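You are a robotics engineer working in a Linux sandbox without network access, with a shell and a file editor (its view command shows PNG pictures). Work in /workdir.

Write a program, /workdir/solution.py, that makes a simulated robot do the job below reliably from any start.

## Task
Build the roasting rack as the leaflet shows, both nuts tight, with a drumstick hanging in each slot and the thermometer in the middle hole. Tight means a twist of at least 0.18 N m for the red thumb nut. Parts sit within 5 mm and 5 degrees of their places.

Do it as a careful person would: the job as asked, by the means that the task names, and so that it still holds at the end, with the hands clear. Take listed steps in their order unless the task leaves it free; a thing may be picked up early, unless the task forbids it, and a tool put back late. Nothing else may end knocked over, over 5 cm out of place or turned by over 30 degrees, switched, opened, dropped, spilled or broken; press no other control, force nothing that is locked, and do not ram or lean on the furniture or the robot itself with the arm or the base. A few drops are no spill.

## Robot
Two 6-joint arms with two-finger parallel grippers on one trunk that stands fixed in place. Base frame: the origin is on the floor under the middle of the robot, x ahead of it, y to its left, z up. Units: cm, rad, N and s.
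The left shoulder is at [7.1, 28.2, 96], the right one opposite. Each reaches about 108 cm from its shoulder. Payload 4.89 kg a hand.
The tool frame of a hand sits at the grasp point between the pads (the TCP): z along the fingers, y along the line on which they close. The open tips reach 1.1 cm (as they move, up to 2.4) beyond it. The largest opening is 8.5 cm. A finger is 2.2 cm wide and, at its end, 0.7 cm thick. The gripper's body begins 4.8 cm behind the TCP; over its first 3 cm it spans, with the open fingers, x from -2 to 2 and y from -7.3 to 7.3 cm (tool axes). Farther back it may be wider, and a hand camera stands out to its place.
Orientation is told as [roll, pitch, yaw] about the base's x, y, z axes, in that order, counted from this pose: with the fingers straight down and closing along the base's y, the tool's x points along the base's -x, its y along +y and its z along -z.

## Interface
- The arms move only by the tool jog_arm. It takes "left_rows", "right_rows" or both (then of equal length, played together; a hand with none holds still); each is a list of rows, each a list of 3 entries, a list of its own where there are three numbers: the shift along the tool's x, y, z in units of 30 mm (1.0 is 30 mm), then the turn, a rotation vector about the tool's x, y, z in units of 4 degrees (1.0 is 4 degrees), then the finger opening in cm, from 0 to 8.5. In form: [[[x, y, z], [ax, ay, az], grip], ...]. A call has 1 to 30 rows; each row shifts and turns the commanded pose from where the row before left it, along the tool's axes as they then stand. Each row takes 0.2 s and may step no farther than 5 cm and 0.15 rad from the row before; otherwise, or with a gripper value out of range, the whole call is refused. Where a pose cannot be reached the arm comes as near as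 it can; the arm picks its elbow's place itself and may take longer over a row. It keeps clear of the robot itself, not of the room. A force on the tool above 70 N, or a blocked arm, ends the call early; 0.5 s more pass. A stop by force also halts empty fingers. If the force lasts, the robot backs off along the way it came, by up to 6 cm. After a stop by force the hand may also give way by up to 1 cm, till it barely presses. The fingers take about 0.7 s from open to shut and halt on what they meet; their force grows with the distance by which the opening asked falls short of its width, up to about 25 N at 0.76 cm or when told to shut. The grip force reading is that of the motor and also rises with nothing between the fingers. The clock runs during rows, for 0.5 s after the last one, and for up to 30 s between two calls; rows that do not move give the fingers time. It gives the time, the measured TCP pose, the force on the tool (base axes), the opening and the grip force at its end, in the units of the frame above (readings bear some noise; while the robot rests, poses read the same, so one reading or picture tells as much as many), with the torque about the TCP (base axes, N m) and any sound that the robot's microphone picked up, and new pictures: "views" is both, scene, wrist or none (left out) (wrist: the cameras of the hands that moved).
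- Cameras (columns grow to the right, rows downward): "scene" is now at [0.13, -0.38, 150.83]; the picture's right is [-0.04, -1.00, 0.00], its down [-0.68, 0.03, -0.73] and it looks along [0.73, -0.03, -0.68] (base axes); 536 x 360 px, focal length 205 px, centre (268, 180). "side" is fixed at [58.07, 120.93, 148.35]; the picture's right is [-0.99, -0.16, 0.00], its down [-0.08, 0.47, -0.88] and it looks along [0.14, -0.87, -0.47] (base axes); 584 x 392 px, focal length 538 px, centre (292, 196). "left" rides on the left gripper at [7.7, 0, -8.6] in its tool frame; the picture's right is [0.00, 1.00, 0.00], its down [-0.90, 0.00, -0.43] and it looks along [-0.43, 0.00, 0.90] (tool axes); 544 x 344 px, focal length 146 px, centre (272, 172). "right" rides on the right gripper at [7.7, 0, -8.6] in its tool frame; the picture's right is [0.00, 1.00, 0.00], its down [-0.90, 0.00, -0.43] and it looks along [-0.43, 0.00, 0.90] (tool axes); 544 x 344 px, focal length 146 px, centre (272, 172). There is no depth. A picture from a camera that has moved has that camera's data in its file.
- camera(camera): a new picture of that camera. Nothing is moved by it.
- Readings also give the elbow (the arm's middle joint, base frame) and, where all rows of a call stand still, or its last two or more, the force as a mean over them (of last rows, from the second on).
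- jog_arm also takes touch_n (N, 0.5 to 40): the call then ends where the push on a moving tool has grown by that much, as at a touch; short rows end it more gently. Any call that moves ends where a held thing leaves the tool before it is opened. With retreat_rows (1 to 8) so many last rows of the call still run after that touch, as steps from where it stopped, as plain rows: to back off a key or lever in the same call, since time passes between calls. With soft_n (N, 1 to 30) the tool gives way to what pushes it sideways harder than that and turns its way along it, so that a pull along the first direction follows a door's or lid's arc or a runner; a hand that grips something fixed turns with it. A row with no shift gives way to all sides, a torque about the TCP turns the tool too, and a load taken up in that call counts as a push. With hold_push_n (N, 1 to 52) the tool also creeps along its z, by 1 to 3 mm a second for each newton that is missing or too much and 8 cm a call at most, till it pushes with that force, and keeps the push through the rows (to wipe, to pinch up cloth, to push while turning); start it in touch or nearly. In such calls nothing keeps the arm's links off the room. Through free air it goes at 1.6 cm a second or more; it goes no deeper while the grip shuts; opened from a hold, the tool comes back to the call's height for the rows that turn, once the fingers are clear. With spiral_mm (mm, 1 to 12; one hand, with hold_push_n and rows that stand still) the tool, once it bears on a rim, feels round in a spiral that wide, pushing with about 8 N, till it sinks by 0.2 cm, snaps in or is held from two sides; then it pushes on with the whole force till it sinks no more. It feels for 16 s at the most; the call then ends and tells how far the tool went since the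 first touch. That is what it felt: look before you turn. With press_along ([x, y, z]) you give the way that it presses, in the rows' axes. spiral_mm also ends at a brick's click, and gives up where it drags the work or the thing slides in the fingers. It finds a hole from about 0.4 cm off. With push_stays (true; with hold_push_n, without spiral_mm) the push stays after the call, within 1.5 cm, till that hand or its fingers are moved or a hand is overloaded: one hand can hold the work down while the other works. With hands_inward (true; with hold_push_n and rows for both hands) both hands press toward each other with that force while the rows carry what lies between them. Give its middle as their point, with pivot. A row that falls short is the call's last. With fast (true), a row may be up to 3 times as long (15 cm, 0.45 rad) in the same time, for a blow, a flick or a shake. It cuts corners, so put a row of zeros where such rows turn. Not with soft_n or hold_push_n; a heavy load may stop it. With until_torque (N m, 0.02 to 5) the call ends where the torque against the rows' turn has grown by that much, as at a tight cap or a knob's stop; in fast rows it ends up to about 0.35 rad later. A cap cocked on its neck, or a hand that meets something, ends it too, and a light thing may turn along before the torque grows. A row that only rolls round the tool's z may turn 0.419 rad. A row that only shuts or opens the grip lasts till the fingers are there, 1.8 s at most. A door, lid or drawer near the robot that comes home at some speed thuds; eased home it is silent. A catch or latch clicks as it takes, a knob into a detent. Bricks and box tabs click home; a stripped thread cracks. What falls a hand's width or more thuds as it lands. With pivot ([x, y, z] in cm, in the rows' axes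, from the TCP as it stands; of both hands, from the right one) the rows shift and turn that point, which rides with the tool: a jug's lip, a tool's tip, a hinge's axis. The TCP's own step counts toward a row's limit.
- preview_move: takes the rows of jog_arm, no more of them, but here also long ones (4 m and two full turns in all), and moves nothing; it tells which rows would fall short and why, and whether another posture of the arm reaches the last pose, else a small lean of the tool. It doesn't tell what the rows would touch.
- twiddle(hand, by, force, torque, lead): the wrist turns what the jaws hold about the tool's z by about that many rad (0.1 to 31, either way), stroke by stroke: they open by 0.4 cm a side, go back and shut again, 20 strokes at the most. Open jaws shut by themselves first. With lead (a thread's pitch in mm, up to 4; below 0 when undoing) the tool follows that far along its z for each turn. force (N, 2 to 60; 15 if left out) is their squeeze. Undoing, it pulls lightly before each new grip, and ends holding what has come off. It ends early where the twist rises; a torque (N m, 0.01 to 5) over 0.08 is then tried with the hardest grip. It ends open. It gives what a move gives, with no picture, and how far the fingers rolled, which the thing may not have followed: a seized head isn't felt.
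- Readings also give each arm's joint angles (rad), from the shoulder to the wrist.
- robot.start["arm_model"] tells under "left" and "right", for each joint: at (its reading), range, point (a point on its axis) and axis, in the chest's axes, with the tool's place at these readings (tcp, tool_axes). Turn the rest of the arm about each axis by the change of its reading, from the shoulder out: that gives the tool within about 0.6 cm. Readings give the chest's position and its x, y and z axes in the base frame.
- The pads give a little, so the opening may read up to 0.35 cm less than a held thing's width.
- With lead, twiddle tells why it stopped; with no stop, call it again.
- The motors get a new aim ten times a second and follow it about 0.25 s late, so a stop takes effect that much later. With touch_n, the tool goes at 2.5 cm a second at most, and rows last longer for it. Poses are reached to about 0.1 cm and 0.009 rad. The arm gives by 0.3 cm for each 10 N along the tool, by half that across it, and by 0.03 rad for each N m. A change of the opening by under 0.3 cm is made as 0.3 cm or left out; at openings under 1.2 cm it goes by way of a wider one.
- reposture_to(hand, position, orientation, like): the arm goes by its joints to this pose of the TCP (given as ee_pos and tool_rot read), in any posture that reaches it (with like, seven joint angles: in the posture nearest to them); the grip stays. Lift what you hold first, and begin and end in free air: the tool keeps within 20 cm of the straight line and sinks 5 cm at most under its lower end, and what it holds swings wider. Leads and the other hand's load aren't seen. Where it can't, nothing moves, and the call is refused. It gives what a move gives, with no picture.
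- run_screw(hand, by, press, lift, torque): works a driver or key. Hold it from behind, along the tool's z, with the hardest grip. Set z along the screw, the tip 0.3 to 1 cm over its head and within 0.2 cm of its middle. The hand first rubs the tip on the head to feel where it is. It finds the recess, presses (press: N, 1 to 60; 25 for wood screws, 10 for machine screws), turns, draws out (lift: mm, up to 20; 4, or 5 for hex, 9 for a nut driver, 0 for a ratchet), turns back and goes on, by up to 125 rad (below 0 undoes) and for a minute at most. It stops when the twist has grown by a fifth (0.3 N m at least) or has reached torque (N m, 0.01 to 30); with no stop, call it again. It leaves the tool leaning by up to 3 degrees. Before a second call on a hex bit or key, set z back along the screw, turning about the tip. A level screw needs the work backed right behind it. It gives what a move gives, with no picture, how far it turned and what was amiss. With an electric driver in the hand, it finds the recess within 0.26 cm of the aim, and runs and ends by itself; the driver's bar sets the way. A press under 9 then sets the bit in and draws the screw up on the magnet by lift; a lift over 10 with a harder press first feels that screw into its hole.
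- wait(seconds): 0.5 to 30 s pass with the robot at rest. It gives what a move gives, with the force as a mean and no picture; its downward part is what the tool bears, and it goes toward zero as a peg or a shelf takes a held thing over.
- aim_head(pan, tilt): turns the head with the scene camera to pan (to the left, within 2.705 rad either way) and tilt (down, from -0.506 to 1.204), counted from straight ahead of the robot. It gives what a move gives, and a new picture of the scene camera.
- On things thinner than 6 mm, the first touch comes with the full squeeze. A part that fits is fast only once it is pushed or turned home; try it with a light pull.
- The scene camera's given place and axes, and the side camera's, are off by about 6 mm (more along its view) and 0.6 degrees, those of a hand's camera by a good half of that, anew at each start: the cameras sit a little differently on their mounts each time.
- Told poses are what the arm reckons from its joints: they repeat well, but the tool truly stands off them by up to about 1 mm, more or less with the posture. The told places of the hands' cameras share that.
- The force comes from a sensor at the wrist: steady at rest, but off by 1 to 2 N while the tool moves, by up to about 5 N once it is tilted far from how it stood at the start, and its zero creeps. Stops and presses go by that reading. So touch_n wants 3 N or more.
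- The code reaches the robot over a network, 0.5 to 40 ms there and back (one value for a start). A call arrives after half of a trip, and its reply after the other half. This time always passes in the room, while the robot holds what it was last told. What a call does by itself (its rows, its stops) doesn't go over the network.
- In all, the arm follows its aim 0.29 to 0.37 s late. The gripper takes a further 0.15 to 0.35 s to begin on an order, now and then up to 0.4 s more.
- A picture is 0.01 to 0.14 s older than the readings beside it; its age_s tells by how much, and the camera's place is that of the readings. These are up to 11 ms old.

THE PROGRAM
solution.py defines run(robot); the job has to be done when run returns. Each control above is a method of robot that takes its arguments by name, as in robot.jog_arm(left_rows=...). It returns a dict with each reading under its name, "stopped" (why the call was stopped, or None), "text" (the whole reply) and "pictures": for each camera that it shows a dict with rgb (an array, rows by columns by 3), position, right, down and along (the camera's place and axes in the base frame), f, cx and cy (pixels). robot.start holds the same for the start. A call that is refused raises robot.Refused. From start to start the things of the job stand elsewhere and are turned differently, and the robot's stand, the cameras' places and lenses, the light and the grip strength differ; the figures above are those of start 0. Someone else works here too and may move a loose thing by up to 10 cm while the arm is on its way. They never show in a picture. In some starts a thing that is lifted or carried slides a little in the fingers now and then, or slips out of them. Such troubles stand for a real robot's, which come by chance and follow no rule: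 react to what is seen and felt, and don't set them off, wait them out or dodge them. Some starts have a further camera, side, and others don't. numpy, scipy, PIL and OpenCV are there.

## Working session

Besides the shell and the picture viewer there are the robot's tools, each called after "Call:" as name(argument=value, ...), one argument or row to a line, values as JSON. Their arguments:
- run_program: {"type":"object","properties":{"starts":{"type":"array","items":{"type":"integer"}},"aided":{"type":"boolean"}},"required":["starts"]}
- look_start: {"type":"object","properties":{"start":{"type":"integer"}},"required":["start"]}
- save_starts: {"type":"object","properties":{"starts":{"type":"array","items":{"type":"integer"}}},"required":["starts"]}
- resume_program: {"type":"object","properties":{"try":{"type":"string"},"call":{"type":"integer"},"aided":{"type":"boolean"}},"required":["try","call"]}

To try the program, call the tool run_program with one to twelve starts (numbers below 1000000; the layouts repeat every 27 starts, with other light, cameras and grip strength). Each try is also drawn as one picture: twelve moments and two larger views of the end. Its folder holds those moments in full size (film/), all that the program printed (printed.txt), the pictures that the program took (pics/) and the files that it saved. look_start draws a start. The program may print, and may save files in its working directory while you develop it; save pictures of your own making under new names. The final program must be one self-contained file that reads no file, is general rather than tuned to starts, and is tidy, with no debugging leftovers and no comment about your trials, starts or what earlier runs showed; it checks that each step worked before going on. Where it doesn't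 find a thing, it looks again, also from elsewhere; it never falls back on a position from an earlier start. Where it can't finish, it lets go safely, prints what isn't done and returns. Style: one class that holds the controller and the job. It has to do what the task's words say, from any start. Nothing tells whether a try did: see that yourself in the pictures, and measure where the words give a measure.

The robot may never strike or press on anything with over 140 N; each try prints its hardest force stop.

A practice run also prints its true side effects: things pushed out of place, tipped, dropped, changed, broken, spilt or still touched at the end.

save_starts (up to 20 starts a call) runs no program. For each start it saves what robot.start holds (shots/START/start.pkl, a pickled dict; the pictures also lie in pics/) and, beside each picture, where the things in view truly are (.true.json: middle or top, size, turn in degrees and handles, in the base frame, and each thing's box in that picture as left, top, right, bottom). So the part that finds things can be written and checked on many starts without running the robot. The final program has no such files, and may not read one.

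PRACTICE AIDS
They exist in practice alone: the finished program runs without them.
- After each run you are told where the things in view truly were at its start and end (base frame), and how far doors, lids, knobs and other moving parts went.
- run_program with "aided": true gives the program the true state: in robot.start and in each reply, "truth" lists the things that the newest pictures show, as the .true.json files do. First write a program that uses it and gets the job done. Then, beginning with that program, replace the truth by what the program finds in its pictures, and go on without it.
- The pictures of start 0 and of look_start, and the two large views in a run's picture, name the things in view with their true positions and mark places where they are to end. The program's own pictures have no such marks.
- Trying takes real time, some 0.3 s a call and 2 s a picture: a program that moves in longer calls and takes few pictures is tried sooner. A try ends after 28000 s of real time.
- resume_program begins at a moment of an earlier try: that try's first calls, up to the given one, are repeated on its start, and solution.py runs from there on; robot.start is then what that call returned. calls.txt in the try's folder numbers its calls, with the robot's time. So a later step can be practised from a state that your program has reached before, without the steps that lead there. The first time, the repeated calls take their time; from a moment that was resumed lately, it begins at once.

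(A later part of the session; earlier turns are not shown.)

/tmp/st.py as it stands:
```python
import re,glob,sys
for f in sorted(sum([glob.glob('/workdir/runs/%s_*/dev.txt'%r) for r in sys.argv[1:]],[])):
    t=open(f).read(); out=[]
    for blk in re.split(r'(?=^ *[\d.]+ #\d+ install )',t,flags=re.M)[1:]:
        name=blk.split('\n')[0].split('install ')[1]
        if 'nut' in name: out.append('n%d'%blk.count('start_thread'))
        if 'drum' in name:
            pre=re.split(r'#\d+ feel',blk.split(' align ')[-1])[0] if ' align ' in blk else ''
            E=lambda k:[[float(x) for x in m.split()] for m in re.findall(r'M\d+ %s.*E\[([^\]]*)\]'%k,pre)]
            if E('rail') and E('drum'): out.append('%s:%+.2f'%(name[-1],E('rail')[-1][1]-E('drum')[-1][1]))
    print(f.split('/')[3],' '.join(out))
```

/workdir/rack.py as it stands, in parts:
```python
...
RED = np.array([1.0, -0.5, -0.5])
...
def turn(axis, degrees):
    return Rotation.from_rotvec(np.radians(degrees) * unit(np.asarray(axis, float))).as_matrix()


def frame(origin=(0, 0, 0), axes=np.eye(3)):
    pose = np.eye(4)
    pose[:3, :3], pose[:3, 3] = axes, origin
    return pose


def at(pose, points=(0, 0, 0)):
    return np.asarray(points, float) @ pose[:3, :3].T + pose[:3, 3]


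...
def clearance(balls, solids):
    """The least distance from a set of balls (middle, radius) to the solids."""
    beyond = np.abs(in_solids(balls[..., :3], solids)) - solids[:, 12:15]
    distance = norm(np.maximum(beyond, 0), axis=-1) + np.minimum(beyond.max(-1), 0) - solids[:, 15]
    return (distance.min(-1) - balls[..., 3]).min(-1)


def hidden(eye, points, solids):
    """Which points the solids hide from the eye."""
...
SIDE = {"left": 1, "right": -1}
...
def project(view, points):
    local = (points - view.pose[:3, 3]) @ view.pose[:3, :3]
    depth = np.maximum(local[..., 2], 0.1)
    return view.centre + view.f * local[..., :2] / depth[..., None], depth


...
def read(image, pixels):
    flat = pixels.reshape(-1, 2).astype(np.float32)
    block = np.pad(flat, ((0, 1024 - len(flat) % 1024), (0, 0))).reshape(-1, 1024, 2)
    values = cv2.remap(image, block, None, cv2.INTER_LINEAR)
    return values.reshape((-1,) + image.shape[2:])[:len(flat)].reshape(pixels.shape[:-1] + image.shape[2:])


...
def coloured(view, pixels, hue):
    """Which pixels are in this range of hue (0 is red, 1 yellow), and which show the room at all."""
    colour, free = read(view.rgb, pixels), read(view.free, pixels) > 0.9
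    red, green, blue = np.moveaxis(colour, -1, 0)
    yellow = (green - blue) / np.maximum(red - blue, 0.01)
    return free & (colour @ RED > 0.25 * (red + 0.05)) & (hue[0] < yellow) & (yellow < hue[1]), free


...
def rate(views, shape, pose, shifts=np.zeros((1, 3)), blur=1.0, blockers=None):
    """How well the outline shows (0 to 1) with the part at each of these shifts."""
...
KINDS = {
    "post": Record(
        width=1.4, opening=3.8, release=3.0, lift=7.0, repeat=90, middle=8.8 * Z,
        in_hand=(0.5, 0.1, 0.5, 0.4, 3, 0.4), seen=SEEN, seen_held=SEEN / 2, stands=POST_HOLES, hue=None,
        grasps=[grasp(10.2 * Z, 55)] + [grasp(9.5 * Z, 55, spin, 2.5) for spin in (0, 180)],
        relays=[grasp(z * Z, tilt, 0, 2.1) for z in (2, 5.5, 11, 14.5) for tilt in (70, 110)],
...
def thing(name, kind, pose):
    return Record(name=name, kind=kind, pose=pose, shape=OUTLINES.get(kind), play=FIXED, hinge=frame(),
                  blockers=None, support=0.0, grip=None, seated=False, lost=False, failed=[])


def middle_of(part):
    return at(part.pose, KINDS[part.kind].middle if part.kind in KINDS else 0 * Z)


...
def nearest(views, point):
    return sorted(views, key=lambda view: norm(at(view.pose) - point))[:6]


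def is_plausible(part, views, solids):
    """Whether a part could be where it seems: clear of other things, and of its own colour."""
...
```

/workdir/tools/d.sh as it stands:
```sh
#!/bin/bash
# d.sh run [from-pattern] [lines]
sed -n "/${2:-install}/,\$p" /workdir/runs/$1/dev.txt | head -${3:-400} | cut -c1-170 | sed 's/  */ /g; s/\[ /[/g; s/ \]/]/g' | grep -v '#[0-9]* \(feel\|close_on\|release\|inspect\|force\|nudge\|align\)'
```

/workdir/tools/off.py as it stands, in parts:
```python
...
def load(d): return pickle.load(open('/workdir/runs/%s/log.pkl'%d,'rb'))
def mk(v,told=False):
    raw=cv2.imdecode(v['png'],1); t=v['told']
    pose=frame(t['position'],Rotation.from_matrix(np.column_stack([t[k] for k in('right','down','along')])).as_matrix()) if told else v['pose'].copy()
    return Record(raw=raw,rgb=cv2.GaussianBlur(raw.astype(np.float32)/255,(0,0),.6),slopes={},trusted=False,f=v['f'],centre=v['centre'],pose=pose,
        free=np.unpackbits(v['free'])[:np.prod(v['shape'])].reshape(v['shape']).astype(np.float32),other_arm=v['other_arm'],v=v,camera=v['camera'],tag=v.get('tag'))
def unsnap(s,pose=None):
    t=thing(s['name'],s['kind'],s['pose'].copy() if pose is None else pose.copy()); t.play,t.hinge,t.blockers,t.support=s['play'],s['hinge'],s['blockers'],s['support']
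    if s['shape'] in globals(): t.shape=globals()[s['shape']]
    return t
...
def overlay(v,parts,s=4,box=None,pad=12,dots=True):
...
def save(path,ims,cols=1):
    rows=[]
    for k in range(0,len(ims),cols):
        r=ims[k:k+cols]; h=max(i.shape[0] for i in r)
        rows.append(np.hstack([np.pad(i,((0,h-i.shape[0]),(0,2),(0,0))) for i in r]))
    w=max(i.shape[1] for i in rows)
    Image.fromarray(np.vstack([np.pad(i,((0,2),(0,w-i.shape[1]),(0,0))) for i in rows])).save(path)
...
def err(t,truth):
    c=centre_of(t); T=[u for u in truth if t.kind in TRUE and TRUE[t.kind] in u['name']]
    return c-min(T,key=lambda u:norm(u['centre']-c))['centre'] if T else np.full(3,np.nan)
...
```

Call:
run_program(
  starts=[5,136,145,147,149,151,153,155],
  aided=true,
)

```text
start 5: the program ran to its end; ended at 1347 s after 644 calls; force stops 0; side effects: none; picture: runs/033_start5/film.png
truly, at the start (base frame, cm): rack post middle [75.5, 34.5, 84.6], turned -90.0 degrees; rack post middle [75.5, 27.5, 84.6], turned -90.0 degrees; slotted rail middle [102.1, -4.0, 77.0], turned -90.0 degrees; spiced drumstick middle [92.0, 36.0, 77.9], turned -90.0 degrees; spiced drumstick middle [92.0, 29.4, 77.9], turned -90.0 degrees; spiced drumstick middle [92.0, 22.8, 77.9], turned -90.0 degrees; spiced drumstick middle [92.0, -30.8, 77.9], turned -90.0 degrees; spiced drumstick middle [92.0, -37.4, 77.9], turned -90.0 degrees; spiced drumstick middle [92.0, -44.0, 77.9], turned -90.0 degrees; oven thermometer middle [75.5, -42.5, 80.1], turned -90.0 degrees; red thumb nut middle [104.3, -33.1, 76.2], turned -124.0 degrees; red thumb nut middle [71.4, -25.1, 76.2], turned -86.0 degrees
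truly, at the end (base frame, cm): rack post middle [89.2, 14.6, 84.6], turned -92.0 degrees; rack post middle [89.3, -22.6, 84.6], turned -92.0 degrees; slotted rail middle [89.2, -4.1, 92.5], turned -90.0 degrees; spiced drumstick middle [88.1, 4.3, 87.8], turned -92.0 degrees; spiced drumstick middle [88.2, -1.3, 87.8], turned -80.0 degrees; spiced drumstick middle [88.1, 10.0, 87.8], turned -63.0 degrees; spiced drumstick middle [88.2, -18.2, 87.8], turned -80.0 degrees; spiced drumstick middle [88.2, -6.9, 87.8], turned -74.0 degrees; spiced drumstick middle [88.3, -12.5, 87.8], turned -34.0 degrees; oven thermometer middle [90.8, -4.1, 89.9], turned -90.0 degrees; red thumb nut middle [89.2, 14.6, 93.5], turned -128.0 degrees; red thumb nut middle [89.3, -22.6, 93.5], turned -96.0 degrees
The rack is built.
real 1929 s, robot 1347 s, views 138

start 136: the program ran to its end; ended at 5664 s after 2987 calls; force stops 0; side effects: none; picture: runs/033_start136/film.png
truly, at the start (base frame, cm): rack post middle [75.5, 39.5, 84.6], turned -90.0 degrees; rack post middle [75.5, 32.5, 84.6], turned -90.0 degrees; slotted rail middle [102.0, 1.0, 77.0], turned -90.0 degrees; spiced drumstick middle [92.0, 41.0, 77.9], turned -90.0 degrees; spiced drumstick middle [92.0, 34.4, 77.9], turned -90.0 degrees; spiced drumstick middle [92.0, 27.8, 77.9], turned -90.0 degrees; spiced drumstick middle [92.0, -25.8, 77.9], turned -90.0 degrees; spiced drumstick middle [92.0, -32.4, 77.9], turned -90.0 degrees; spiced drumstick middle [92.0, -39.0, 77.9], turned -90.0 degrees; oven thermometer middle [75.5, -37.5, 80.1], turned -90.0 degrees; red thumb nut middle [69.9, -7.6, 76.2], turned -59.0 degrees; red thumb nut middle [72.1, -32.4, 76.2], turned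 166.0 degrees; ribbed meat tray middle [92.0, -32.4, 76.3], turned -90.0 degrees; right grocery cupboard drawer middle [23.8, 83.7, 78.3], slid to 0.0 (shut 0.0, open 36.0)
truly, at the end (base frame, cm): rack post middle [89.3, 19.6, 84.6], turned -92.0 degrees; rack post middle [89.2, -17.6, 84.6], turned -91.0 degrees; slotted rail middle [89.1, 1.0, 92.5], turned -90.0 degrees; spiced drumstick middle [92.0, 41.0, 77.9], turned -90.0 degrees; spiced drumstick middle [88.1, 3.9, 87.8], turned -75.0 degrees; spiced drumstick middle [88.1, 9.5, 87.8], turned -70.0 degrees; spiced drumstick middle [88.0, -13.1, 87.8], turned -81.0 degrees; spiced drumstick middle [88.0, -1.8, 87.8], turned -75.0 degrees; spiced drumstick middle [88.1, -7.4, 87.8], turned -45.0 degrees; oven thermometer middle [75.5, -37.5, 80.1], turned -90.0 degrees; red thumb nut middle [89.3, 19.6, 93.5], turned -73.0 degrees; red thumb nut middle [89.2, -17.6, 93.5], turned 135.0 degrees
truly, parts that move: right grocery cupboard drawer slides from 0 (shut) to 360 (open) mm: 0 at the start, 0 to 0 on the way, 0 at the end
Trouble with the drumstick in slot 6: no drumstick could be taken.
Trouble with the drumstick in slot 6: no drumstick could be taken.
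Trouble with the drumstick in slot 6: no drumstick could be taken.
Trouble with the drumstick in slot 6: no drumstick could be taken.
Trouble with the drumstick in slot 6: no drumstick could be taken.
Trouble with the drumstick in slot 6: no drumstick could be taken.
Trouble with the drumstick in slot 6: no drumstick could be taken.
Stopped, as the drumstick in slot 6 failed again and again. Not done: the drumstick in slot 6, the thermometer.
real 5645 s, robot 5664 s, views 861

start 145: the program ran to its end; ended at 5085 s after 2515 calls; force stops 0; side effects: none; picture: runs/033_start145/film.png
truly, at the start (base frame, cm): rack post middle [70.5, 34.5, 84.6], turned -90.0 degrees; rack post middle [70.5, 27.5, 84.6], turned -90.0 degrees; slotted rail middle [97.1, -4.0, 77.0], turned -90.0 degrees; spiced drumstick middle [87.0, 36.0, 77.9], turned -90.0 degrees; spiced drumstick middle [87.0, 29.4, 77.9], turned -90.0 degrees; spiced drumstick middle [87.0, 22.8, 77.9], turned -90.0 degrees; spiced drumstick middle [87.0, -30.8, 77.9], turned -90.0 degrees; spiced drumstick middle [87.0, -37.4, 77.9], turned -90.0 degrees; spiced drumstick middle [87.0, -44.0, 77.9], turned -90.0 degrees; oven thermometer middle [70.5, -42.5, 80.1], turned -90.0 degrees; red thumb nut middle [71.6, -17.9, 76.2], turned 178.0 degrees; red thumb nut middle [72.7, -47.3, 76.2], turned 89.0 degrees; ribbed meat tray middle [87.0, -37.4, 76.3], turned -90.0 degrees; white prep board middle [83.0, -4.0, 78.4], turned -90.0 degrees; drip pan middle [84.5, -4.0, 77.2], turned -90.0 degrees
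truly, at the end (base frame, cm): rack post middle [84.2, 14.6, 84.6], turned -90.0 degrees; rack post middle [84.2, -22.6, 84.6], turned -90.0 degrees; slotted rail middle [84.2, -4.0, 92.5], turned -90.0 degrees; spiced drumstick middle [87.0, 36.0, 77.9], turned -90.0 degrees; spiced drumstick middle [87.0, 29.4, 77.9], turned -90.0 degrees; spiced drumstick middle [87.0, 22.8, 77.9], turned -90.0 degrees; spiced drumstick middle [87.0, -30.8, 77.9], turned -90.0 degrees; spiced drumstick middle [87.0, -37.4, 77.9], turned -90.0 degrees; spiced drumstick middle [87.0, -44.0, 77.9], turned -90.0 degrees; oven thermometer middle [70.5, -42.5, 80.1], turned -90.0 degrees; red thumb nut middle [71.6, -17.9, 76.2], turned 178.0 degrees; red thumb nut middle [72.7, -47.3, 76.2], turned 89.0 degrees
Trouble with the right nut: no nut could be taken.
Trouble with the right nut: no nut could be taken.
Trouble with the right nut: no nut could be taken.
Trouble with the right nut: no nut could be taken.
Trouble with the right nut: no nut could be taken.
Trouble with the right nut: no nut could be taken.
Trouble with the right nut: no nut could be taken.
Stopped, as the right nut failed again and again. Not done: the right nut, the left nut, the drumstick in slot 3, the drumstick in slot 2, the drumstick in slot 1, the drumstick in slot 4, the drumstick in slot 5, the drumstick in slot 6, the thermometer.
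real 5228 s, robot 5085 s, views 775

start 147: the program ran to its end; ended at 1368 s after 649 calls; force stops 0; side effects: none; picture: runs/033_start147/film.png
truly, at the start (base frame, cm): rack post middle [70.5, 44.5, 84.6], turned -90.0 degrees; rack post middle [70.5, 37.5, 84.6], turned -90.0 degrees; slotted rail middle [97.0, 6.0, 77.0], turned -90.0 degrees; spiced drumstick middle [87.0, 46.0, 77.9], turned -90.0 degrees; spiced drumstick middle [87.0, 39.4, 77.9], turned -90.0 degrees; spiced drumstick middle [87.0, 32.8, 77.9], turned -90.0 degrees; spiced drumstick middle [87.0, -20.8, 77.9], turned -90.0 degrees; spiced drumstick middle [87.0, -27.4, 77.9], turned -90.0 degrees; spiced drumstick middle [87.0, -34.0, 77.9], turned -90.0 degrees; oven thermometer middle [70.5, -32.5, 80.1], turned -90.0 degrees; red thumb nut middle [68.5, 10.8, 76.2], turned -9.0 degrees; red thumb nut middle [65.4, -33.1, 76.2], turned 104.0 degrees; ribbed meat tray middle [87.0, 39.4, 76.3], turned -90.0 degrees; white prep board middle [83.0, 6.0, 78.4], turned -90.0 degrees; drip pan middle [84.5, 6.0, 77.2], turned -90.0 degrees
truly, at the end (base frame, cm): rack post middle [84.2, 24.6, 84.6], turned -92.0 degrees; rack post middle [84.3, -12.6, 84.6], turned -91.0 degrees; slotted rail middle [84.0, 6.0, 92.5], turned -90.0 degrees; spiced drumstick middle [83.0, 14.6, 87.8], turned -123.0 degrees; spiced drumstick middle [83.0, 8.9, 87.8], turned -75.0 degrees; spiced drumstick middle [83.0, 20.2, 87.8], turned -64.0 degrees; spiced drumstick middle [83.2, -8.2, 87.8], turned -60.0 degrees; spiced drumstick middle [83.1, 3.0, 87.8], turned -77.0 degrees; spiced drumstick middle [83.1, -2.5, 87.8], turned -51.0 degrees; oven thermometer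 middle [85.6, 6.0, 89.9], turned -91.0 degrees; red thumb nut middle [84.1, 24.6, 93.5], turned -152.0 degrees; red thumb nut middle [84.2, -12.6, 93.5], turned 83.0 degrees
The rack is built.
real 1836 s, robot 1368 s, views 138

start 149: the program ran to its end; ended at 1313 s after 653 calls; force stops 0; side effects: none; picture: runs/033_start149/film.png
truly, at the start (base frame, cm): rack post middle [75.5, 44.5, 84.6], turned -90.0 degrees; rack post middle [75.5, 37.5, 84.6], turned -90.0 degrees; slotted rail middle [102.0, 6.0, 77.0], turned -90.0 degrees; spiced drumstick middle [92.0, 46.0, 77.9], turned -90.0 degrees; spiced drumstick middle [92.0, 39.4, 77.9], turned -90.0 degrees; spiced drumstick middle [92.0, 32.8, 77.9], turned -90.0 degrees; spiced drumstick middle [92.0, -20.8, 77.9], turned -90.0 degrees; spiced drumstick middle [92.0, -27.4, 77.9], turned -90.0 degrees; spiced drumstick middle [92.0, -34.0, 77.9], turned -90.0 degrees; oven thermometer middle [75.5, -32.5, 80.1], turned -90.0 degrees; red thumb nut middle [71.0, -25.5, 76.2], turned -29.0 degrees; red thumb nut middle [70.4, 7.6, 76.2], turned -149.0 degrees
truly, at the end (base frame, cm): rack post middle [89.3, 24.6, 84.6], turned -93.0 degrees; rack post middle [88.5, -12.6, 84.6], turned -92.0 degrees; slotted rail middle [88.6, 5.9, 92.5], turned -91.0 degrees; spiced drumstick middle [87.9, 14.3, 87.8], turned -93.0 degrees; spiced drumstick middle [87.8, 8.7, 87.8], turned -75.0 degrees; spiced drumstick middle [88.0, 20.0, 87.8], turned -70.0 degrees; spiced drumstick middle [87.4, -8.2, 87.8], turned -79.0 degrees; spiced drumstick middle [87.6, 3.0, 87.8], turned -77.0 degrees; spiced drumstick middle [87.5, -2.5, 87.8], turned -42.0 degrees; oven thermometer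 middle [90.4, 5.8, 90.0], turned -91.0 degrees; red thumb nut middle [88.5, -12.6, 93.5], turned -40.0 degrees; red thumb nut middle [89.2, 24.5, 93.5], turned -163.0 degrees
The rack is built.
real 1737 s, robot 1313 s, views 142

start 151: the program ran to its end; ended at 1441 s after 704 calls; force stops 0; side effects: none; picture: runs/033_start151/film.png
truly, at the start (base frame, cm): rack post middle [75.5, 34.5, 84.6], turned -90.0 degrees; rack post middle [75.5, 27.5, 84.6], turned -90.0 degrees; slotted rail middle [102.0, -4.0, 77.0], turned -90.0 degrees; spiced drumstick middle [92.0, 36.0, 77.9], turned -90.0 degrees; spiced drumstick middle [92.0, 29.4, 77.9], turned -90.0 degrees; spiced drumstick middle [92.0, 22.8, 77.9], turned -90.0 degrees; spiced drumstick middle [92.0, -30.8, 77.9], turned -90.0 degrees; spiced drumstick middle [92.0, -37.4, 77.9], turned -90.0 degrees; spiced drumstick middle [92.0, -44.0, 77.9], turned -90.0 degrees; oven thermometer middle [75.5, -42.5, 80.1], turned -90.0 degrees; red thumb nut middle [77.3, -31.2, 76.2], turned 16.0 degrees; red thumb nut middle [70.7, -25.7, 76.2], turned -156.0 degrees; ribbed meat tray middle [92.0, 29.4, 76.3], turned -90.0 degrees
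truly, at the end (base frame, cm): rack post middle [89.2, 14.7, 84.6], turned -90.0 degrees; rack post middle [89.1, -22.6, 84.6], turned -91.0 degrees; slotted rail middle [89.0, -4.0, 92.5], turned -90.0 degrees; spiced drumstick middle [87.9, 4.5, 87.8], turned -99.0 degrees; spiced drumstick middle [88.0, -1.0, 87.8], turned -76.0 degrees; spiced drumstick middle [87.8, 10.1, 87.8], turned -75.0 degrees; spiced drumstick middle [88.1, -18.1, 87.8], turned -74.0 degrees; spiced drumstick middle [88.0, -6.9, 87.8], turned -70.0 degrees; spiced drumstick middle [88.0, -12.4, 87.8], turned -34.0 degrees; oven thermometer middle [90.6, -4.0, 90.0], turned -90.0 degrees; red thumb nut middle [89.1, -22.6, 93.5], turned -3.0 degrees; red thumb nut middle [89.1, 14.8, 93.5], turned -147.0 degrees
Trouble with the drumstick in slot 2: the drumstick 6 did not go into its slot.
The rack is built.
real 2075 s, robot 1441 s, views 148

start 153: the program ran to its end; ended at 1417 s after 664 calls; force stops 0; side effects: none; picture: runs/033_start153/film.png
truly, at the start (base frame, cm): rack post middle [70.5, 39.5, 84.6], turned -90.0 degrees; rack post middle [70.5, 32.5, 84.6], turned -90.0 degrees; slotted rail middle [97.0, 1.0, 77.0], turned -90.0 degrees; spiced drumstick middle [87.0, 41.0, 77.9], turned -90.0 degrees; spiced drumstick middle [87.0, 34.4, 77.9], turned -90.0 degrees; spiced drumstick middle [87.0, 27.8, 77.9], turned -90.0 degrees; spiced drumstick middle [87.0, -25.8, 77.9], turned -90.0 degrees; spiced drumstick middle [87.0, -32.4, 77.9], turned -90.0 degrees; spiced drumstick middle [87.0, -39.0, 77.9], turned -90.0 degrees; oven thermometer middle [70.5, -37.5, 80.1], turned -90.0 degrees; red thumb nut middle [70.9, -30.4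, 76.2], turned 34.0 degrees; red thumb nut middle [63.5, -35.8, 75.2], turned -103.0 degrees; ribbed meat tray middle [87.0, 34.4, 76.3], turned -90.0 degrees; white prep board middle [83.0, 1.0, 78.4], turned -90.0 degrees; drip pan middle [84.5, 1.0, 77.2], turned -90.0 degrees
truly, at the end (base frame, cm): rack post middle [84.3, 19.7, 84.6], turned -90.0 degrees; rack post middle [84.3, -17.7, 84.6], turned -90.0 degrees; slotted rail middle [84.1, 1.0, 92.5], turned -90.0 degrees; spiced drumstick middle [83.2, 9.5, 87.8], turned -108.0 degrees; spiced drumstick middle [83.1, 3.8, 87.8], turned -74.0 degrees; spiced drumstick middle [83.2, 15.1, 87.8], turned -71.0 degrees; spiced drumstick middle [83.2, -13.1, 87.8], turned -61.0 degrees; spiced drumstick middle [83.2, -2.0, 87.8], turned -72.0 degrees; spiced drumstick middle [83.1, -7.5, 87.8], turned -34.0 degrees; oven thermometer middle [85.9, 1.0, 90.0], turned -90.0 degrees; red thumb nut middle [84.2, -17.7, 93.5], turned 19.0 degrees; red thumb nut middle [84.3, 19.7, 93.5], turned 113.0 degrees
The rack is built.
real 2025 s, robot 1417 s, views 138

start 155: the program ran to its end; ended at 1367 s after 655 calls; force stops 0; side effects: none; picture: runs/033_start155/film.png
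truly, at the start (base frame, cm): rack post middle [70.5, 34.5, 84.6], turned -90.0 degrees; rack post middle [70.5, 27.5, 84.6], turned -90.0 degrees; slotted rail middle [97.1, -4.0, 77.0], turned -90.0 degrees; spiced drumstick middle [87.0, 36.0, 77.9], turned -90.0 degrees; spiced drumstick middle [87.0, 29.4, 77.9], turned -90.0 degrees; spiced drumstick middle [87.0, 22.8, 77.9], turned -90.0 degrees; spiced drumstick middle [87.0, -30.8, 77.9], turned -90.0 degrees; spiced drumstick middle [87.0, -37.4, 77.9], turned -90.0 degrees; spiced drumstick middle [87.0, -44.0, 77.9], turned -90.0 degrees; oven thermometer middle [70.5, -42.5, 80.1], turned -90.0 degrees; red thumb nut middle [65.0, -24.6, 76.2], turned -40.0 degrees; red thumb nut middle [100.9, -28.7, 76.2], turned 56.0 degrees; ribbed meat tray middle [87.0, 29.4, 76.3], turned -90.0 degrees; ribbed meat tray middle [87.0, -37.4, 76.3], turned -90.0 degrees
truly, at the end (base frame, cm): rack post middle [84.2, 14.4, 84.6], turned -92.0 degrees; rack post middle [84.4, -22.8, 84.6], turned -92.0 degrees; slotted rail middle [84.1, -4.4, 92.5], turned -89.0 degrees; spiced drumstick middle [83.1, 4.1, 87.8], turned -105.0 degrees; spiced drumstick middle [83.1, -1.6, 87.8], turned -80.0 degrees; spiced drumstick middle [83.0, 9.9, 87.8], turned -70.0 degrees; spiced drumstick middle [83.3, -18.5, 87.8], turned -63.0 degrees; spiced drumstick middle [83.1, -7.3, 87.8], turned -73.0 degrees; spiced drumstick middle [83.3, -13.0, 87.8], turned -32.0 degrees; oven thermometer middle [85.8, -4.3, 89.9], turned -88.0 degrees; red thumb nut middle [84.4, -22.8, 93.5], turned -57.0 degrees; red thumb nut middle [84.2, 14.4, 93.5], turned 31.0 degrees
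The rack is built.
real 1992 s, robot 1367 s, views 140
```

```bash
cd /workdir; cat /tmp/simall.txt | cut -c1-150; tools/d.sh 033_start136 'install the drumstick in slot 6' 26; echo ====; tools/d.sh 033_start145 'install the right nut' 26; python /tmp/st.py 033
```

```text
0 [84.23 1.] 428s cpu 95 low 0.14 slot 2 take/close_on/set_jaws right tray   relays 0 
1 [89.23 1.] 432s cpu 90 low 0.19 slot 2 take/close_on/set_jaws right tray   relays 0 
2 [84.23 1.] 426s cpu 244 low 0.14 slot 2 take/close_on/set_jaws right tray   relays 0 
3 [84.23 6.] 434s cpu 245 low 0.09 slot 5 take/close_on/set_jaws left tray   relays 0 
4 [84.23 11.] 426s cpu 75 low 0.09 slot 5 take/close_on/set_jaws left tray   relays 0 
5 [89.23 -4.] 448s cpu 143 low 0.18 the left nut put_down/put_down/feel right board   relays 1 
6 [84.23 11.] 460s cpu 153 low 0.09 slot 5 take/close_on/set_jaws left tray   relays 1 
7 [84.23 -4.] 421s cpu 63 low 0.09 slot 5 take/close_on/set_jaws left tray   relays 0 
8 [89.23 -4.] 430s cpu 60 low 0.19 slot 6 take/close_on/set_jaws left tray   relays 0 
9 [84.23 6.] 456s cpu 160 low 0.09 slot 5 take/close_on/set_jaws left tray   relays 1 
10 [84.23 -4.] 126s cpu 14 low 0.31 the right nut take/close_on/set_jaws right board   relays 0 FAIL the left nut: the right arm has no clear way ['fe
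11 [84.23 -4.] 420s cpu 68 low 0.09 slot 5 take/close_on/set_jaws left tray   relays 0 
12 [84.23 6.] 421s cpu 69 low 0.09 slot 5 take/close_on/set_jaws left tray   relays 0 
13 [84.23 1.] 428s cpu 192 low 0.14 slot 2 take/close_on/set_jaws right tray   relays 0 
14 [89.23 6.] 424s cpu 59 low 0.19 slot 6 take/close_on/set_jaws left tray   relays 0 
15 [84.23 6.] 431s cpu 133 low 0.09 slot 5 take/close_on/set_jaws left tray   relays 0 
16 [89.23 -4.] 442s cpu 332 low 0.11 the left nut put_down/put_down/feel right board   relays 1 
17 [84.23 6.] 428s cpu 84 low 0.09 slot 5 take/close_on/set_jaws left tray   relays 0 
18 [84.23 1.] 453s cpu 206 low 0.04 the left nut put_down/put_down/feel left board   relays 1 
19 [89.23 6.] 438s cpu 79 low 0.19 slot 6 take/close_on/set_jaws left tray   relays 0 
20 [84.23 -4.] 442s cpu 238 low 0.09 slot 5 take/close_on/set_jaws left tray   relays 1 
21 [89.23 6.] 426s cpu 74 low 0.19 slot 6 take/close_on/set_jaws left tray   relays 0 
22 [84.23 11.] 455s cpu 167 low 0.04 the left nut put_down/put_down/feel left board   relays 1 
23 [84.23 1.] 426s cpu 103 low 0.14 slot 2 take/close_on/set_jaws right tray   relays 0 
24 [84.23 1.] 429s cpu 59 low 0.14 slot 2 take/close_on/set_jaws right tray   relays 0 
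25 [89.23 -4.] 423s cpu 94 low 0.19 slot 6 take/close_on/set_jaws left tray   relays 0 
26 [89.23 11.] 430s cpu 47 low -0.01 slot 2 take/close_on/set_jaws right tray   relays 0 
1210.7 #557 install the drumstick in slot 6
1212.2 #558 take left drumstick 6
1246.8 M100 drumstick 6 sup 0.22 at [86.4 41.1 77.91] lean 90.0/90 E[-5.6 0.1 0.01] mv 0.00
1246.8 #562 find_again drumstick 6
1277.7 search drumstick 2.8s 1
1277.7 S101 drumstick sup 0.51 at [92.03 41.1 77.97] lean 89.6/90 E[0.03 0.1 0.07]
1277.7 #582 identify drumstick 6
1302.5 -> I102 True drumstick 6 sup 0.46 at [92. 41.07 77.88] lean 89.8/90 E[-0. 0.07 -0.02] axis [1. 0. 0.]
1302.5 #594 take left drumstick 6
1312.3 M103 drumstick 6 sup 0.58 at [91.96 41.12 77.89] lean 89.7/90 E[-0.04 0.12 -0.01] mv 0.06
1314.3 M104 drumstick 6 sup 0.55 at [91.94 41.1 77.91] lean 89.5/90 E[-0.06 0.1 0.01] mv 0.04
1314.3 #600 find_again drumstick 6
1343.7 search drumstick 2.5s 1
1343.7 S105 drumstick sup 0.60 at [92.02 41.12 77.96] lean 89.6/90 E[0.02 0.12 0.06]
1343.7 #619 identify drumstick 6
1365.9 -> I106 True drumstick 6 sup 0.48 at [91.97 41.09 77.89] lean 89.7/90 E[-0.03 0.09 -0.01] axis [1. 0. 0.]
1365.9 #630 take left drumstick 6
1375.1 M107 drumstick 6 sup 0.58 at [91.97 41.1 77.9] lean 89.7/90 E[-0.03 0.1 0.] mv 0.01
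1377.2 M108 drumstick 6 sup 0.53 at [91.92 41.1 77.92] lean 89.5/90 E[-0.08 0.1 0.02] mv 0.06
1377.2 #636 find_again drumstick 6
1406.8 search drumstick 2.1s 1
1406.8 S109 drumstick sup 0.48 at [92.04 41.1 77.95] lean 89.6/90 E[0.04 0.1 0.05]
1406.8 F110 fallen drumstick 32.4s 6
1406.8 drumstick sup 0.61 at [92.03 41.11 77.99] lean 88.5/90 E[0.03 0.11 0.09]
1406.8 drumstick sup 0.61 at [92.03 41.11 78.] lean 88.3/90 E[0.03 0.11 0.1]
1406.8 drumstick sup 0.61 at [92.04 41.1 78.01] lean 88.0/90 E[0.04 0.1 0.11]
====
 370.7 #218 install the right nut
 371.8 #219 take right nut 2
 385.1 M26 nut 2 sup 0.34 at [72.79 -47.27 76.17] lean 0.1/0 E[0.09 0.03 -0.03] mv 0.05
 385.1 #224 find_again nut 2
 413.9 search nut 5.5s 1
 413.9 S27 nut sup 0.38 at [72.94 -47.58 76.78] lean 89.9/0 E[0.24 -0.28 0.58]
 413.9 F28 fallen nut 7.8s 3
 413.9 nut sup 0.43 at [72.82 -47.56 76.42] lean 22.9/0 E[0.12 -0.26 0.22]
 413.9 nut sup 0.43 at [72.88 -47.45 76.61] lean 39.6/0 E[0.18 -0.15 0.41]
 413.9 nut sup 0.42 at [72.8 -47.34 76.36] lean 8.7/0 E[0.1 -0.04 0.16]
 413.9 #243 identify nut 2
 443.6 -> I29 True nut 2 sup 0.46 at [72.76 -47.27 76.15] lean 0.1/0 E[0.06 0.03 -0.05] axis [-0. -0. 1.]
 443.6 #253 take right nut 2
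 449.6 M30 nut 2 sup 0.38 at [72.8 -47.3 76.15] lean 0.1/0 E[0.1 0. -0.05] mv 0.05
 449.6 #256 find_again nut 2
 478.9 search nut 3.8s 1
 478.9 S31 nut sup 0.40 at [72.94 -47.59 76.77] lean 90.0/0 E[0.24 -0.29 0.57]
 478.9 F32 fallen nut 7.4s 3
 478.9 nut sup 0.46 at [72.75 -47.4 76.32] lean 6.1/0 E[0.05 -0.1 0.12]
 478.9 nut sup 0.46 at [72.83 -47.58 76.35] lean 22.6/0 E[0.13 -0.28 0.15]
 478.9 nut sup 0.46 at [72.67 -47.52 76.41] lean 24.6/0 E[-0.03 -0.22 0.21]
 478.9 #275 identify nut 2
 509.5 -> I33 True nut 2 sup 0.45 at [72.78 -47.28 76.13] lean 0.1/0 E[0.08 0.02 -0.07] axis [-0. -0. 1.]
 509.5 #286 take right nut 2
 518.8 M34 nut 2 sup 0.38 at [72.82 -47.28 76.13] lean 0.1/0 E[0.12 0.02 -0.07] mv 0.04
 518.8 #289 find_again nut 2
033_start136 n1 n1 3:+0.01 2:-0.04 1:+0.05 4:+0.07 5:+0.00
033_start145 n0
033_start147 n1 n3 3:+0.03 2:+0.13 1:+0.22 4:+0.00 5:+0.00 6:+0.07
033_start149 n1 n1 3:-0.01 2:-0.03 1:-0.05 4:+0.00 5:-0.01 6:-0.10
033_start151 n1 n4 3:+0.01 2:-0.01 1:+0.23 4:+0.07 5:+0.08 6:+0.07
033_start153 n1 n1 3:-0.14 2:+0.02 1:+0.06 4:-0.02 5:+0.04 6:+0.02
033_start155 n1 n1 3:-0.12 2:-0.02 1:-0.09 4:+0.13 5:+0.12 6:+0.18
033_start5 n1 n1 3:-0.03 2:+0.04 1:-0.02 4:+0.11 5:+0.00 6:+0.02
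```

```bash
cd /workdir && cat > /tmp/p3.py <<'E'
exec(open('/workdir/tools/off.py').read())
ims=[]
for run,ms in (('033_start136',(103,104)),('033_start145',(26,30))):
    L=load(run)
    for m in ms:
        e=L['log'][m]; v=mk(L['views'][e['views'][0]]); p=unsnap(e['after'][0])
        pts=middle_of(p)+.5*np.vstack([np.eye(3),-np.eye(3)]); px=project(v,pts)[0]; c=read(v.rgb,px)
        print(run,m,is_plausible(p,[v],p.blockers),'clear',clearance(np.r_[middle_of(p),0][None],p.blockers),'hid',hidden(at(v.pose),pts,p.blockers),'free',read(v.free,px)); print(c.T); print('yellow',(c[:,1]-c[:,2])/(c[:,0]-c[:,2]),'sat',c@RED/(c[:,0]+.05))
        ims.append(overlay(v,[p],570,(0,0,544,344)))
save('/workdir/v/a.png',ims,2)
E
python /tmp/p3.py; sed -n 1,34p runs/033_start136/dev.txt | grep drum | cut -c1-150
```

```text
033_start136 103 True clear 2.150350091034281 hid [False False False False False False] free [1. 1. 1. 1. 1. 1.]
[[0.99 0.95 0.99 0.89 0.92 0.91]
 [0.88 0.72 0.8  0.66 0.71 0.69]
 [0.87 0.63 0.74 0.57 0.64 0.62]]
yellow [0.08 0.29 0.23 0.26 0.25 0.25] sat [0.12 0.28 0.21 0.29 0.25 0.27]
033_start136 104 False clear 2.163048050164929 hid [False False False False False False] free [1. 1. 1. 1. 1. 1.]
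[[0.9  0.88 0.89 0.85 0.89 0.8 ]
 [0.76 0.68 0.73 0.66 0.73 0.61]
 [0.75 0.62 0.69 0.59 0.68 0.56]]
yellow [0.08 0.26 0.19 0.27 0.24 0.22] sat [0.15 0.25 0.2  0.25 0.2  0.25]
033_start145 26 False clear 0.6887513292983414 hid [ True  True  True  True  True  True] free [1. 1. 1. 1. 1. 1.]
[[0.72 0.82 0.83 0.85 0.7  0.81]
 [0.73 0.83 0.83 0.85 0.68 0.82]
 [0.7  0.79 0.8  0.8  0.65 0.78]]
yellow [1.32 1.34 1.11 0.97 0.53 1.27] sat [0.01 0.01 0.02 0.03 0.06 0.01]
033_start145 30 False clear 0.6610345960067008 hid [ True  True  True  True  True  True] free [1. 1. 1. 1. 1. 1.]
[[0.8  0.88 0.88 0.9  0.84 0.87]
 [0.82 0.89 0.89 0.9  0.82 0.88]
 [0.78 0.85 0.85 0.87 0.8  0.84]]
yellow [1.73 1.62 1.12 1.02 0.63 1.3 ] sat [0.   0.01 0.02 0.02 0.03 0.01]
  70.7   search drumstick 33.6s 6
  70.7   S6 drumstick 1 sup 0.59 at [ 92.07 -25.81  77.96] lean 90.0/90 E[ 0.07 -0.01  0.06]
  70.7   S6 drumstick 2 sup 0.59 at [92.07 34.52 77.91] lean 90.0/90 E[0.07 0.12 0.01]
  70.7   S6 drumstick 3 sup 0.57 at [92.06 27.91 77.94] lean 90.0/90 E[0.06 0.11 0.04]
  70.7   S6 drumstick 4 sup 0.57 at [ 92.04 -32.41  77.97] lean 90.0/90 E[ 0.04 -0.01  0.07]
  70.7   S6 drumstick 5 sup 0.55 at [ 92.02 -39.02  77.97] lean 89.8/90 E[ 0.02 -0.02  0.07]
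  70.7   S6 drumstick 6 sup 0.30 at [86.4  41.1  77.91] lean 90.0/90 E[-5.6   0.1   0.01]
```

View /workdir/v/a.png

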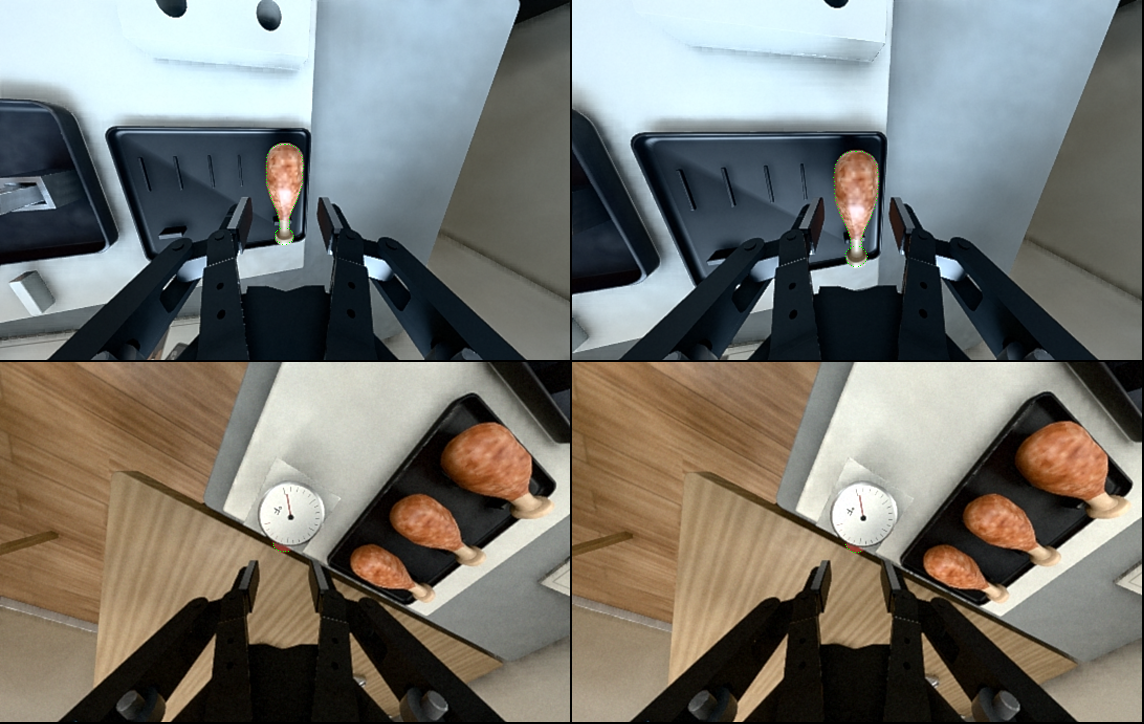

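```bash
cd /workdir && cat > /tmp/p4.py <<'E'
exec(open('/workdir/tools/off.py').read())
import os
for d in sorted(glob.glob('/workdir/runs/0[23][0-9]_*/log.pkl')):
    run=d.split('/')[3]
    if run[:3]<'029': continue
    L=load(run); out={'drumstick':[],'nut':[]}; n=0; wb={}
    for h in SIDE:
        V=[mk(v) for v in L['views'][:16] if v['camera']==h]
        if not V: continue
        c=np.vstack([v.rgb[:200:4,::4].reshape(-1,3) for v in V]); c=c[(c.min(1)>.55)&(c.max(1)<.97)]; wb[h]=np.median(c/c.mean(1,keepdims=True),0)
    for e in L['log'][:130]:
        for s in e['after']:
            if s['kind'] not in out or s['blockers'] is None or e.get('fallen'): continue
            p=unsnap(s); T=[u for i in e['views'] for u in L['views'][i]['truth']]
            if not norm(err(p,T))<.35 or middle_of(p)[2]>80: continue
            V=[L['views'][i] for i in e['views']]; V=sorted(V,key=lambda v:norm(v['pose'][:3,3]-middle_of(p)))[:3]
            for v in V:
                v=mk(v); pts=middle_of(p)+.5*np.vstack([np.eye(3),-np.eye(3)]); px=project(v,pts)[0]
                if hidden(at(v.pose),pts,p.blockers).any() or read(v.free,px).min()<.9: continue
                r=[]
                for g in (1,wb[v.camera]):
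                    c=read(v.rgb,px)/g; r+=[np.median((c[:,1]-c[:,2])/np.maximum(c[:,0]-c[:,2],.01)),np.median(c@RED/(c[:,0]+.05))]
                out[s['kind']].append(r)
    f=lambda a:'y %.2f..%.2f s>%.2f | y %.2f..%.2f s>%.2f'%(a[:,0].min(),a[:,0].max(),a[:,1].min(),a[:,2].min(),a[:,2].max(),a[:,3].min()) if len(a) else '-'
    print(run[:3],run[9:].ljust(3),'R/B',*['%.2f'%(w[0]/w[2]) for w in wb.values()],' D',f(np.array(out['drumstick'])),' N',f(np.array(out['nut'])),flush=True)
E
timeout 550 python /tmp/p4.py
```

```text
029 106 R/B 1.03 1.08  D y 0.25..0.33 s>0.34 | y 0.25..0.33 s>0.32  N y -0.05..0.12 s>0.41 | y -0.07..0.10 s>0.40
029 113 R/B 1.13 1.08  D y 0.30..0.40 s>0.46 | y 0.30..0.39 s>0.42  N y 0.10..0.17 s>0.43 | y 0.06..0.17 s>0.41
029 114 R/B 1.10 1.08  D y 0.32..0.37 s>0.44 | y 0.30..0.35 s>0.41  N y 0.09..0.16 s>0.47 | y 0.08..0.17 s>0.44
029 117 R/B 1.08 1.13  D y 0.31..0.37 s>0.37 | y 0.26..0.36 s>0.34  N y 0.11..0.13 s>0.55 | y 0.08..0.11 s>0.52
029 128 R/B 1.04 1.09  D y 0.27..0.32 s>0.42 | y 0.28..0.33 s>0.40  N y 0.03..0.07 s>0.47 | y 0.01..0.06 s>0.44
029 22  R/B 1.15 1.12  D y 0.28..0.35 s>0.44 | y 0.27..0.35 s>0.38  N y 0.06..0.12 s>0.58 | y 0.04..0.12 s>0.55
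029 5   R/B 1.02 1.03  D y 0.30..0.35 s>0.30 | y 0.28..0.33 s>0.29  N y 0.08..0.10 s>0.45 | y 0.04..0.09 s>0.45
029 8   R/B 1.04 1.02  D y 0.28..0.37 s>0.42 | y 0.28..0.35 s>0.40  N y 0.04..0.12 s>0.43 | y 0.01..0.11 s>0.41
030 112 R/B 1.07 1.08  D y 0.18..0.32 s>0.28 | y 0.14..0.34 s>0.25  N y -0.11..0.09 s>0.45 | y -0.15..0.08 s>0.43
030 114 R/B 1.10 1.08  D y 0.31..0.40 s>0.45 | y 0.30..0.39 s>0.42  N y 0.10..0.18 s>0.54 | y 0.08..0.17 s>0.52
030 115 R/B 1.04 1.03  D y 0.29..0.37 s>0.36 | y 0.26..0.36 s>0.35  N y 0.06..0.11 s>0.47 | y 0.03..0.10 s>0.47
030 117 R/B 1.07 1.13  D y 0.30..0.38 s>0.36 | y 0.26..0.38 s>0.34  N y 0.11..0.19 s>0.53 | y 0.08..0.18 s>0.50
030 128 R/B 1.04 1.09  D y 0.27..0.32 s>0.42 | y 0.28..0.33 s>0.40  N y 0.05..0.09 s>0.67 | y 0.05..0.09 s>0.65
030 130 R/B 1.00 1.03  D y 0.28..0.33 s>0.42 | y 0.29..0.34 s>0.42  N y -0.01..0.09 s>0.39 | y -0.02..0.09 s>0.37
030 131 R/B 1.05 1.11  D y 0.31..0.36 s>0.41 | y 0.28..0.35 s>0.40  N y 0.09..0.16 s>0.49 | y 0.05..0.15 s>0.46
030 5   R/B 1.02 1.03  D y 0.31..0.37 s>0.28 | y 0.29..0.35 s>0.27  N y 0.07..0.15 s>0.48 | y 0.03..0.15 s>0.48
032 115 R/B 1.03 1.03  D y 0.29..0.35 s>0.36 | y 0.27..0.34 s>0.35  N y 0.04..0.10 s>0.48 | y 0.02..0.10 s>0.48
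032 128 R/B 1.04 1.09  D y 0.27..0.32 s>0.41 | y 0.28..0.33 s>0.39  N y 0.04..0.12 s>0.56 | y 0.02..0.12 s>0.53
032 132 R/B 0.99 1.02  D y 0.28..0.32 s>0.42 | y 0.29..0.33 s>0.42  N y 0.01..0.08 s>0.39 | y -0.01..0.08 s>0.38
032 133 R/B 1.10 1.10  D y 0.30..0.36 s>0.42 | y 0.27..0.34 s>0.38  N y 0.08..0.15 s>0.48 | y 0.06..0.15 s>0.45
032 134 R/B 1.02 1.04  D y 0.27..0.38 s>0.34 | y 0.23..0.36 s>0.34  N y 0.01..0.13 s>0.44 | y -0.00..0.12 s>0.43
032 5   R/B 1.02 1.03  D y 0.22..0.43 s>0.18 | y 0.16..0.42 s>0.17  N y 0.05..0.15 s>0.48 | y 0.03..0.15 s>0.48
033 136 R/B 0.89 0.94  D y -1.94..0.37 s>0.01 | y 0.05..0.35 s>0.10  N y -0.13..0.08 s>0.42 | y -0.09..0.08 s>0.45
033 145 R/B 1.06 1.06  D y 0.32..0.36 s>0.36 | y 0.27..0.34 s>0.35  N y 0.09..0.21 s>0.53 | y 0.07..0.21 s>0.52
033 147 R/B 1.00 1.02  D y 0.18..0.33 s>0.33 | y 0.20..0.34 s>0.33  N y 0.01..0.12 s>0.40 | y 0.01..0.12 s>0.39
033 149 R/B 1.00 1.02  D y 0.27..0.35 s>0.32 | y 0.25..0.35 s>0.33  N y 0.01..0.12 s>0.40 | y 0.01..0.12 s>0.40
033 151 R/B 1.10 1.12  D y 0.27..0.32 s>0.38 | y 0.26..0.33 s>0.33  N y 0.07..0.17 s>0.51 | y 0.04..0.13 s>0.47
033 153 R/B 1.15 1.12  D y 0.27..0.36 s>0.46 | y 0.27..0.38 s>0.40  N y 0.05..0.16 s>0.53 | y 0.04..0.17 s>0.50
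033 155 R/B 0.94 0.99  D y 0.31..0.37 s>0.31 | y 0.27..0.36 s>0.35  N y 0.01..0.14 s>0.38 | y -0.01..0.14 s>0.38
033 5   R/B 1.02 1.03  D y 0.30..0.37 s>0.28 | y 0.28..0.35 s>0.27  N y 0.07..0.15 s>0.48 | y 0.04..0.15 s>0.47
```

```bash
cd /workdir && cat tools/survey.py; cat > /tmp/p5.py <<'E'
exec(open('/workdir/tools/off.py').read())
L=load('033_start136'); e=L['log'][6]; V=[mk(L['views'][i]) for i in e['views']]
p=thing('d','drumstick',frame((92,41.1,77.9),turn(Y,90))); ims=[]
for v in nearest(V,at(p.pose)):
    pts=middle_of(p)+.5*np.vstack([np.eye(3),-np.eye(3)]); c=read(v.rgb,project(v,pts)[0])
    print(coloured(v,project(v,pts)[0],KINDS['drumstick'].hue)[0]*1,'y',(c[:,1]-c[:,2])/(c[:,0]-c[:,2]),'s',c@RED/(c[:,0]+.05),rate([v],p.shape,p.pose))
    ims.append(overlay(v,[p],370,pad=30,dots=False))
save('/workdir/v/a.png',ims,3)
E
python /tmp/p5.py
```

```text
"survey.py RUN..: replays find_kit on the logged survey views"
exec(open('/workdir/tools/off.py').read())
for d in sys.argv[1:]:
    L=load(d); e=([e for e in L['log'] if len(e['views'])>=8] or [None])[0]
    if not e: continue
    V=[mk(L['views'][i]) for i in e['views']]; truth=[u for v in V for u in v.v['truth']]
    j=job(); j.pan.pose=e['before'][0].copy(); j.overview=lambda *a:(print('  (looks again)',end=''),[])[1]; t=time.time()
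    try: j.find_kit(V); bad=''
    except LookupError as x: bad=str(x)
    P=[p for p in j.things if p.kind in KINDS]
    print(d,'%.0fs'%(time.time()-t),bad,'worst %.2f'%max(norm(err(p,truth)) for p in P),'least',' '.join('%s %.2f'%(k[:4],min([p.support for p in P if p.kind==k] or [0])) for k in KINDS),'nut lean',[round(lean(p.pose)) for p in P if p.kind=='nut'],flush=True)
[0 1 0 1 0 1] y [0.01 0.28 0.2  0.26 0.24 0.25] s [0.11 0.3  0.2  0.28 0.25 0.26] [0.75]
[0 1 0 1 0 1] y [0.1  0.27 0.21 0.27 0.25 0.25] s [0.14 0.27 0.21 0.26 0.24 0.25] [0.68]
[0 1 1 1 1 1] y [0.26 0.29 0.29 0.32 0.31 0.3 ] s [0.2  0.28 0.27 0.33 0.28 0.27] [0.76]
[0 0 0 0 0 0] y [-0.2   0.12 -0.15 -0.05 -0.19 -0.1 ] s [0.07 0.15 0.08 0.1  0.06 0.08] [0.49]
[0 1 1 1 1 1] y [0.24 0.28 0.27 0.29 0.3  0.3 ] s [0.2  0.29 0.26 0.34 0.28 0.31] [0.59]
[0 0 0 1 1 1] y [0.23 0.23 0.21 0.22 0.28 0.27] s [0.22 0.24 0.22 0.28 0.32 0.36] [0.54]
```

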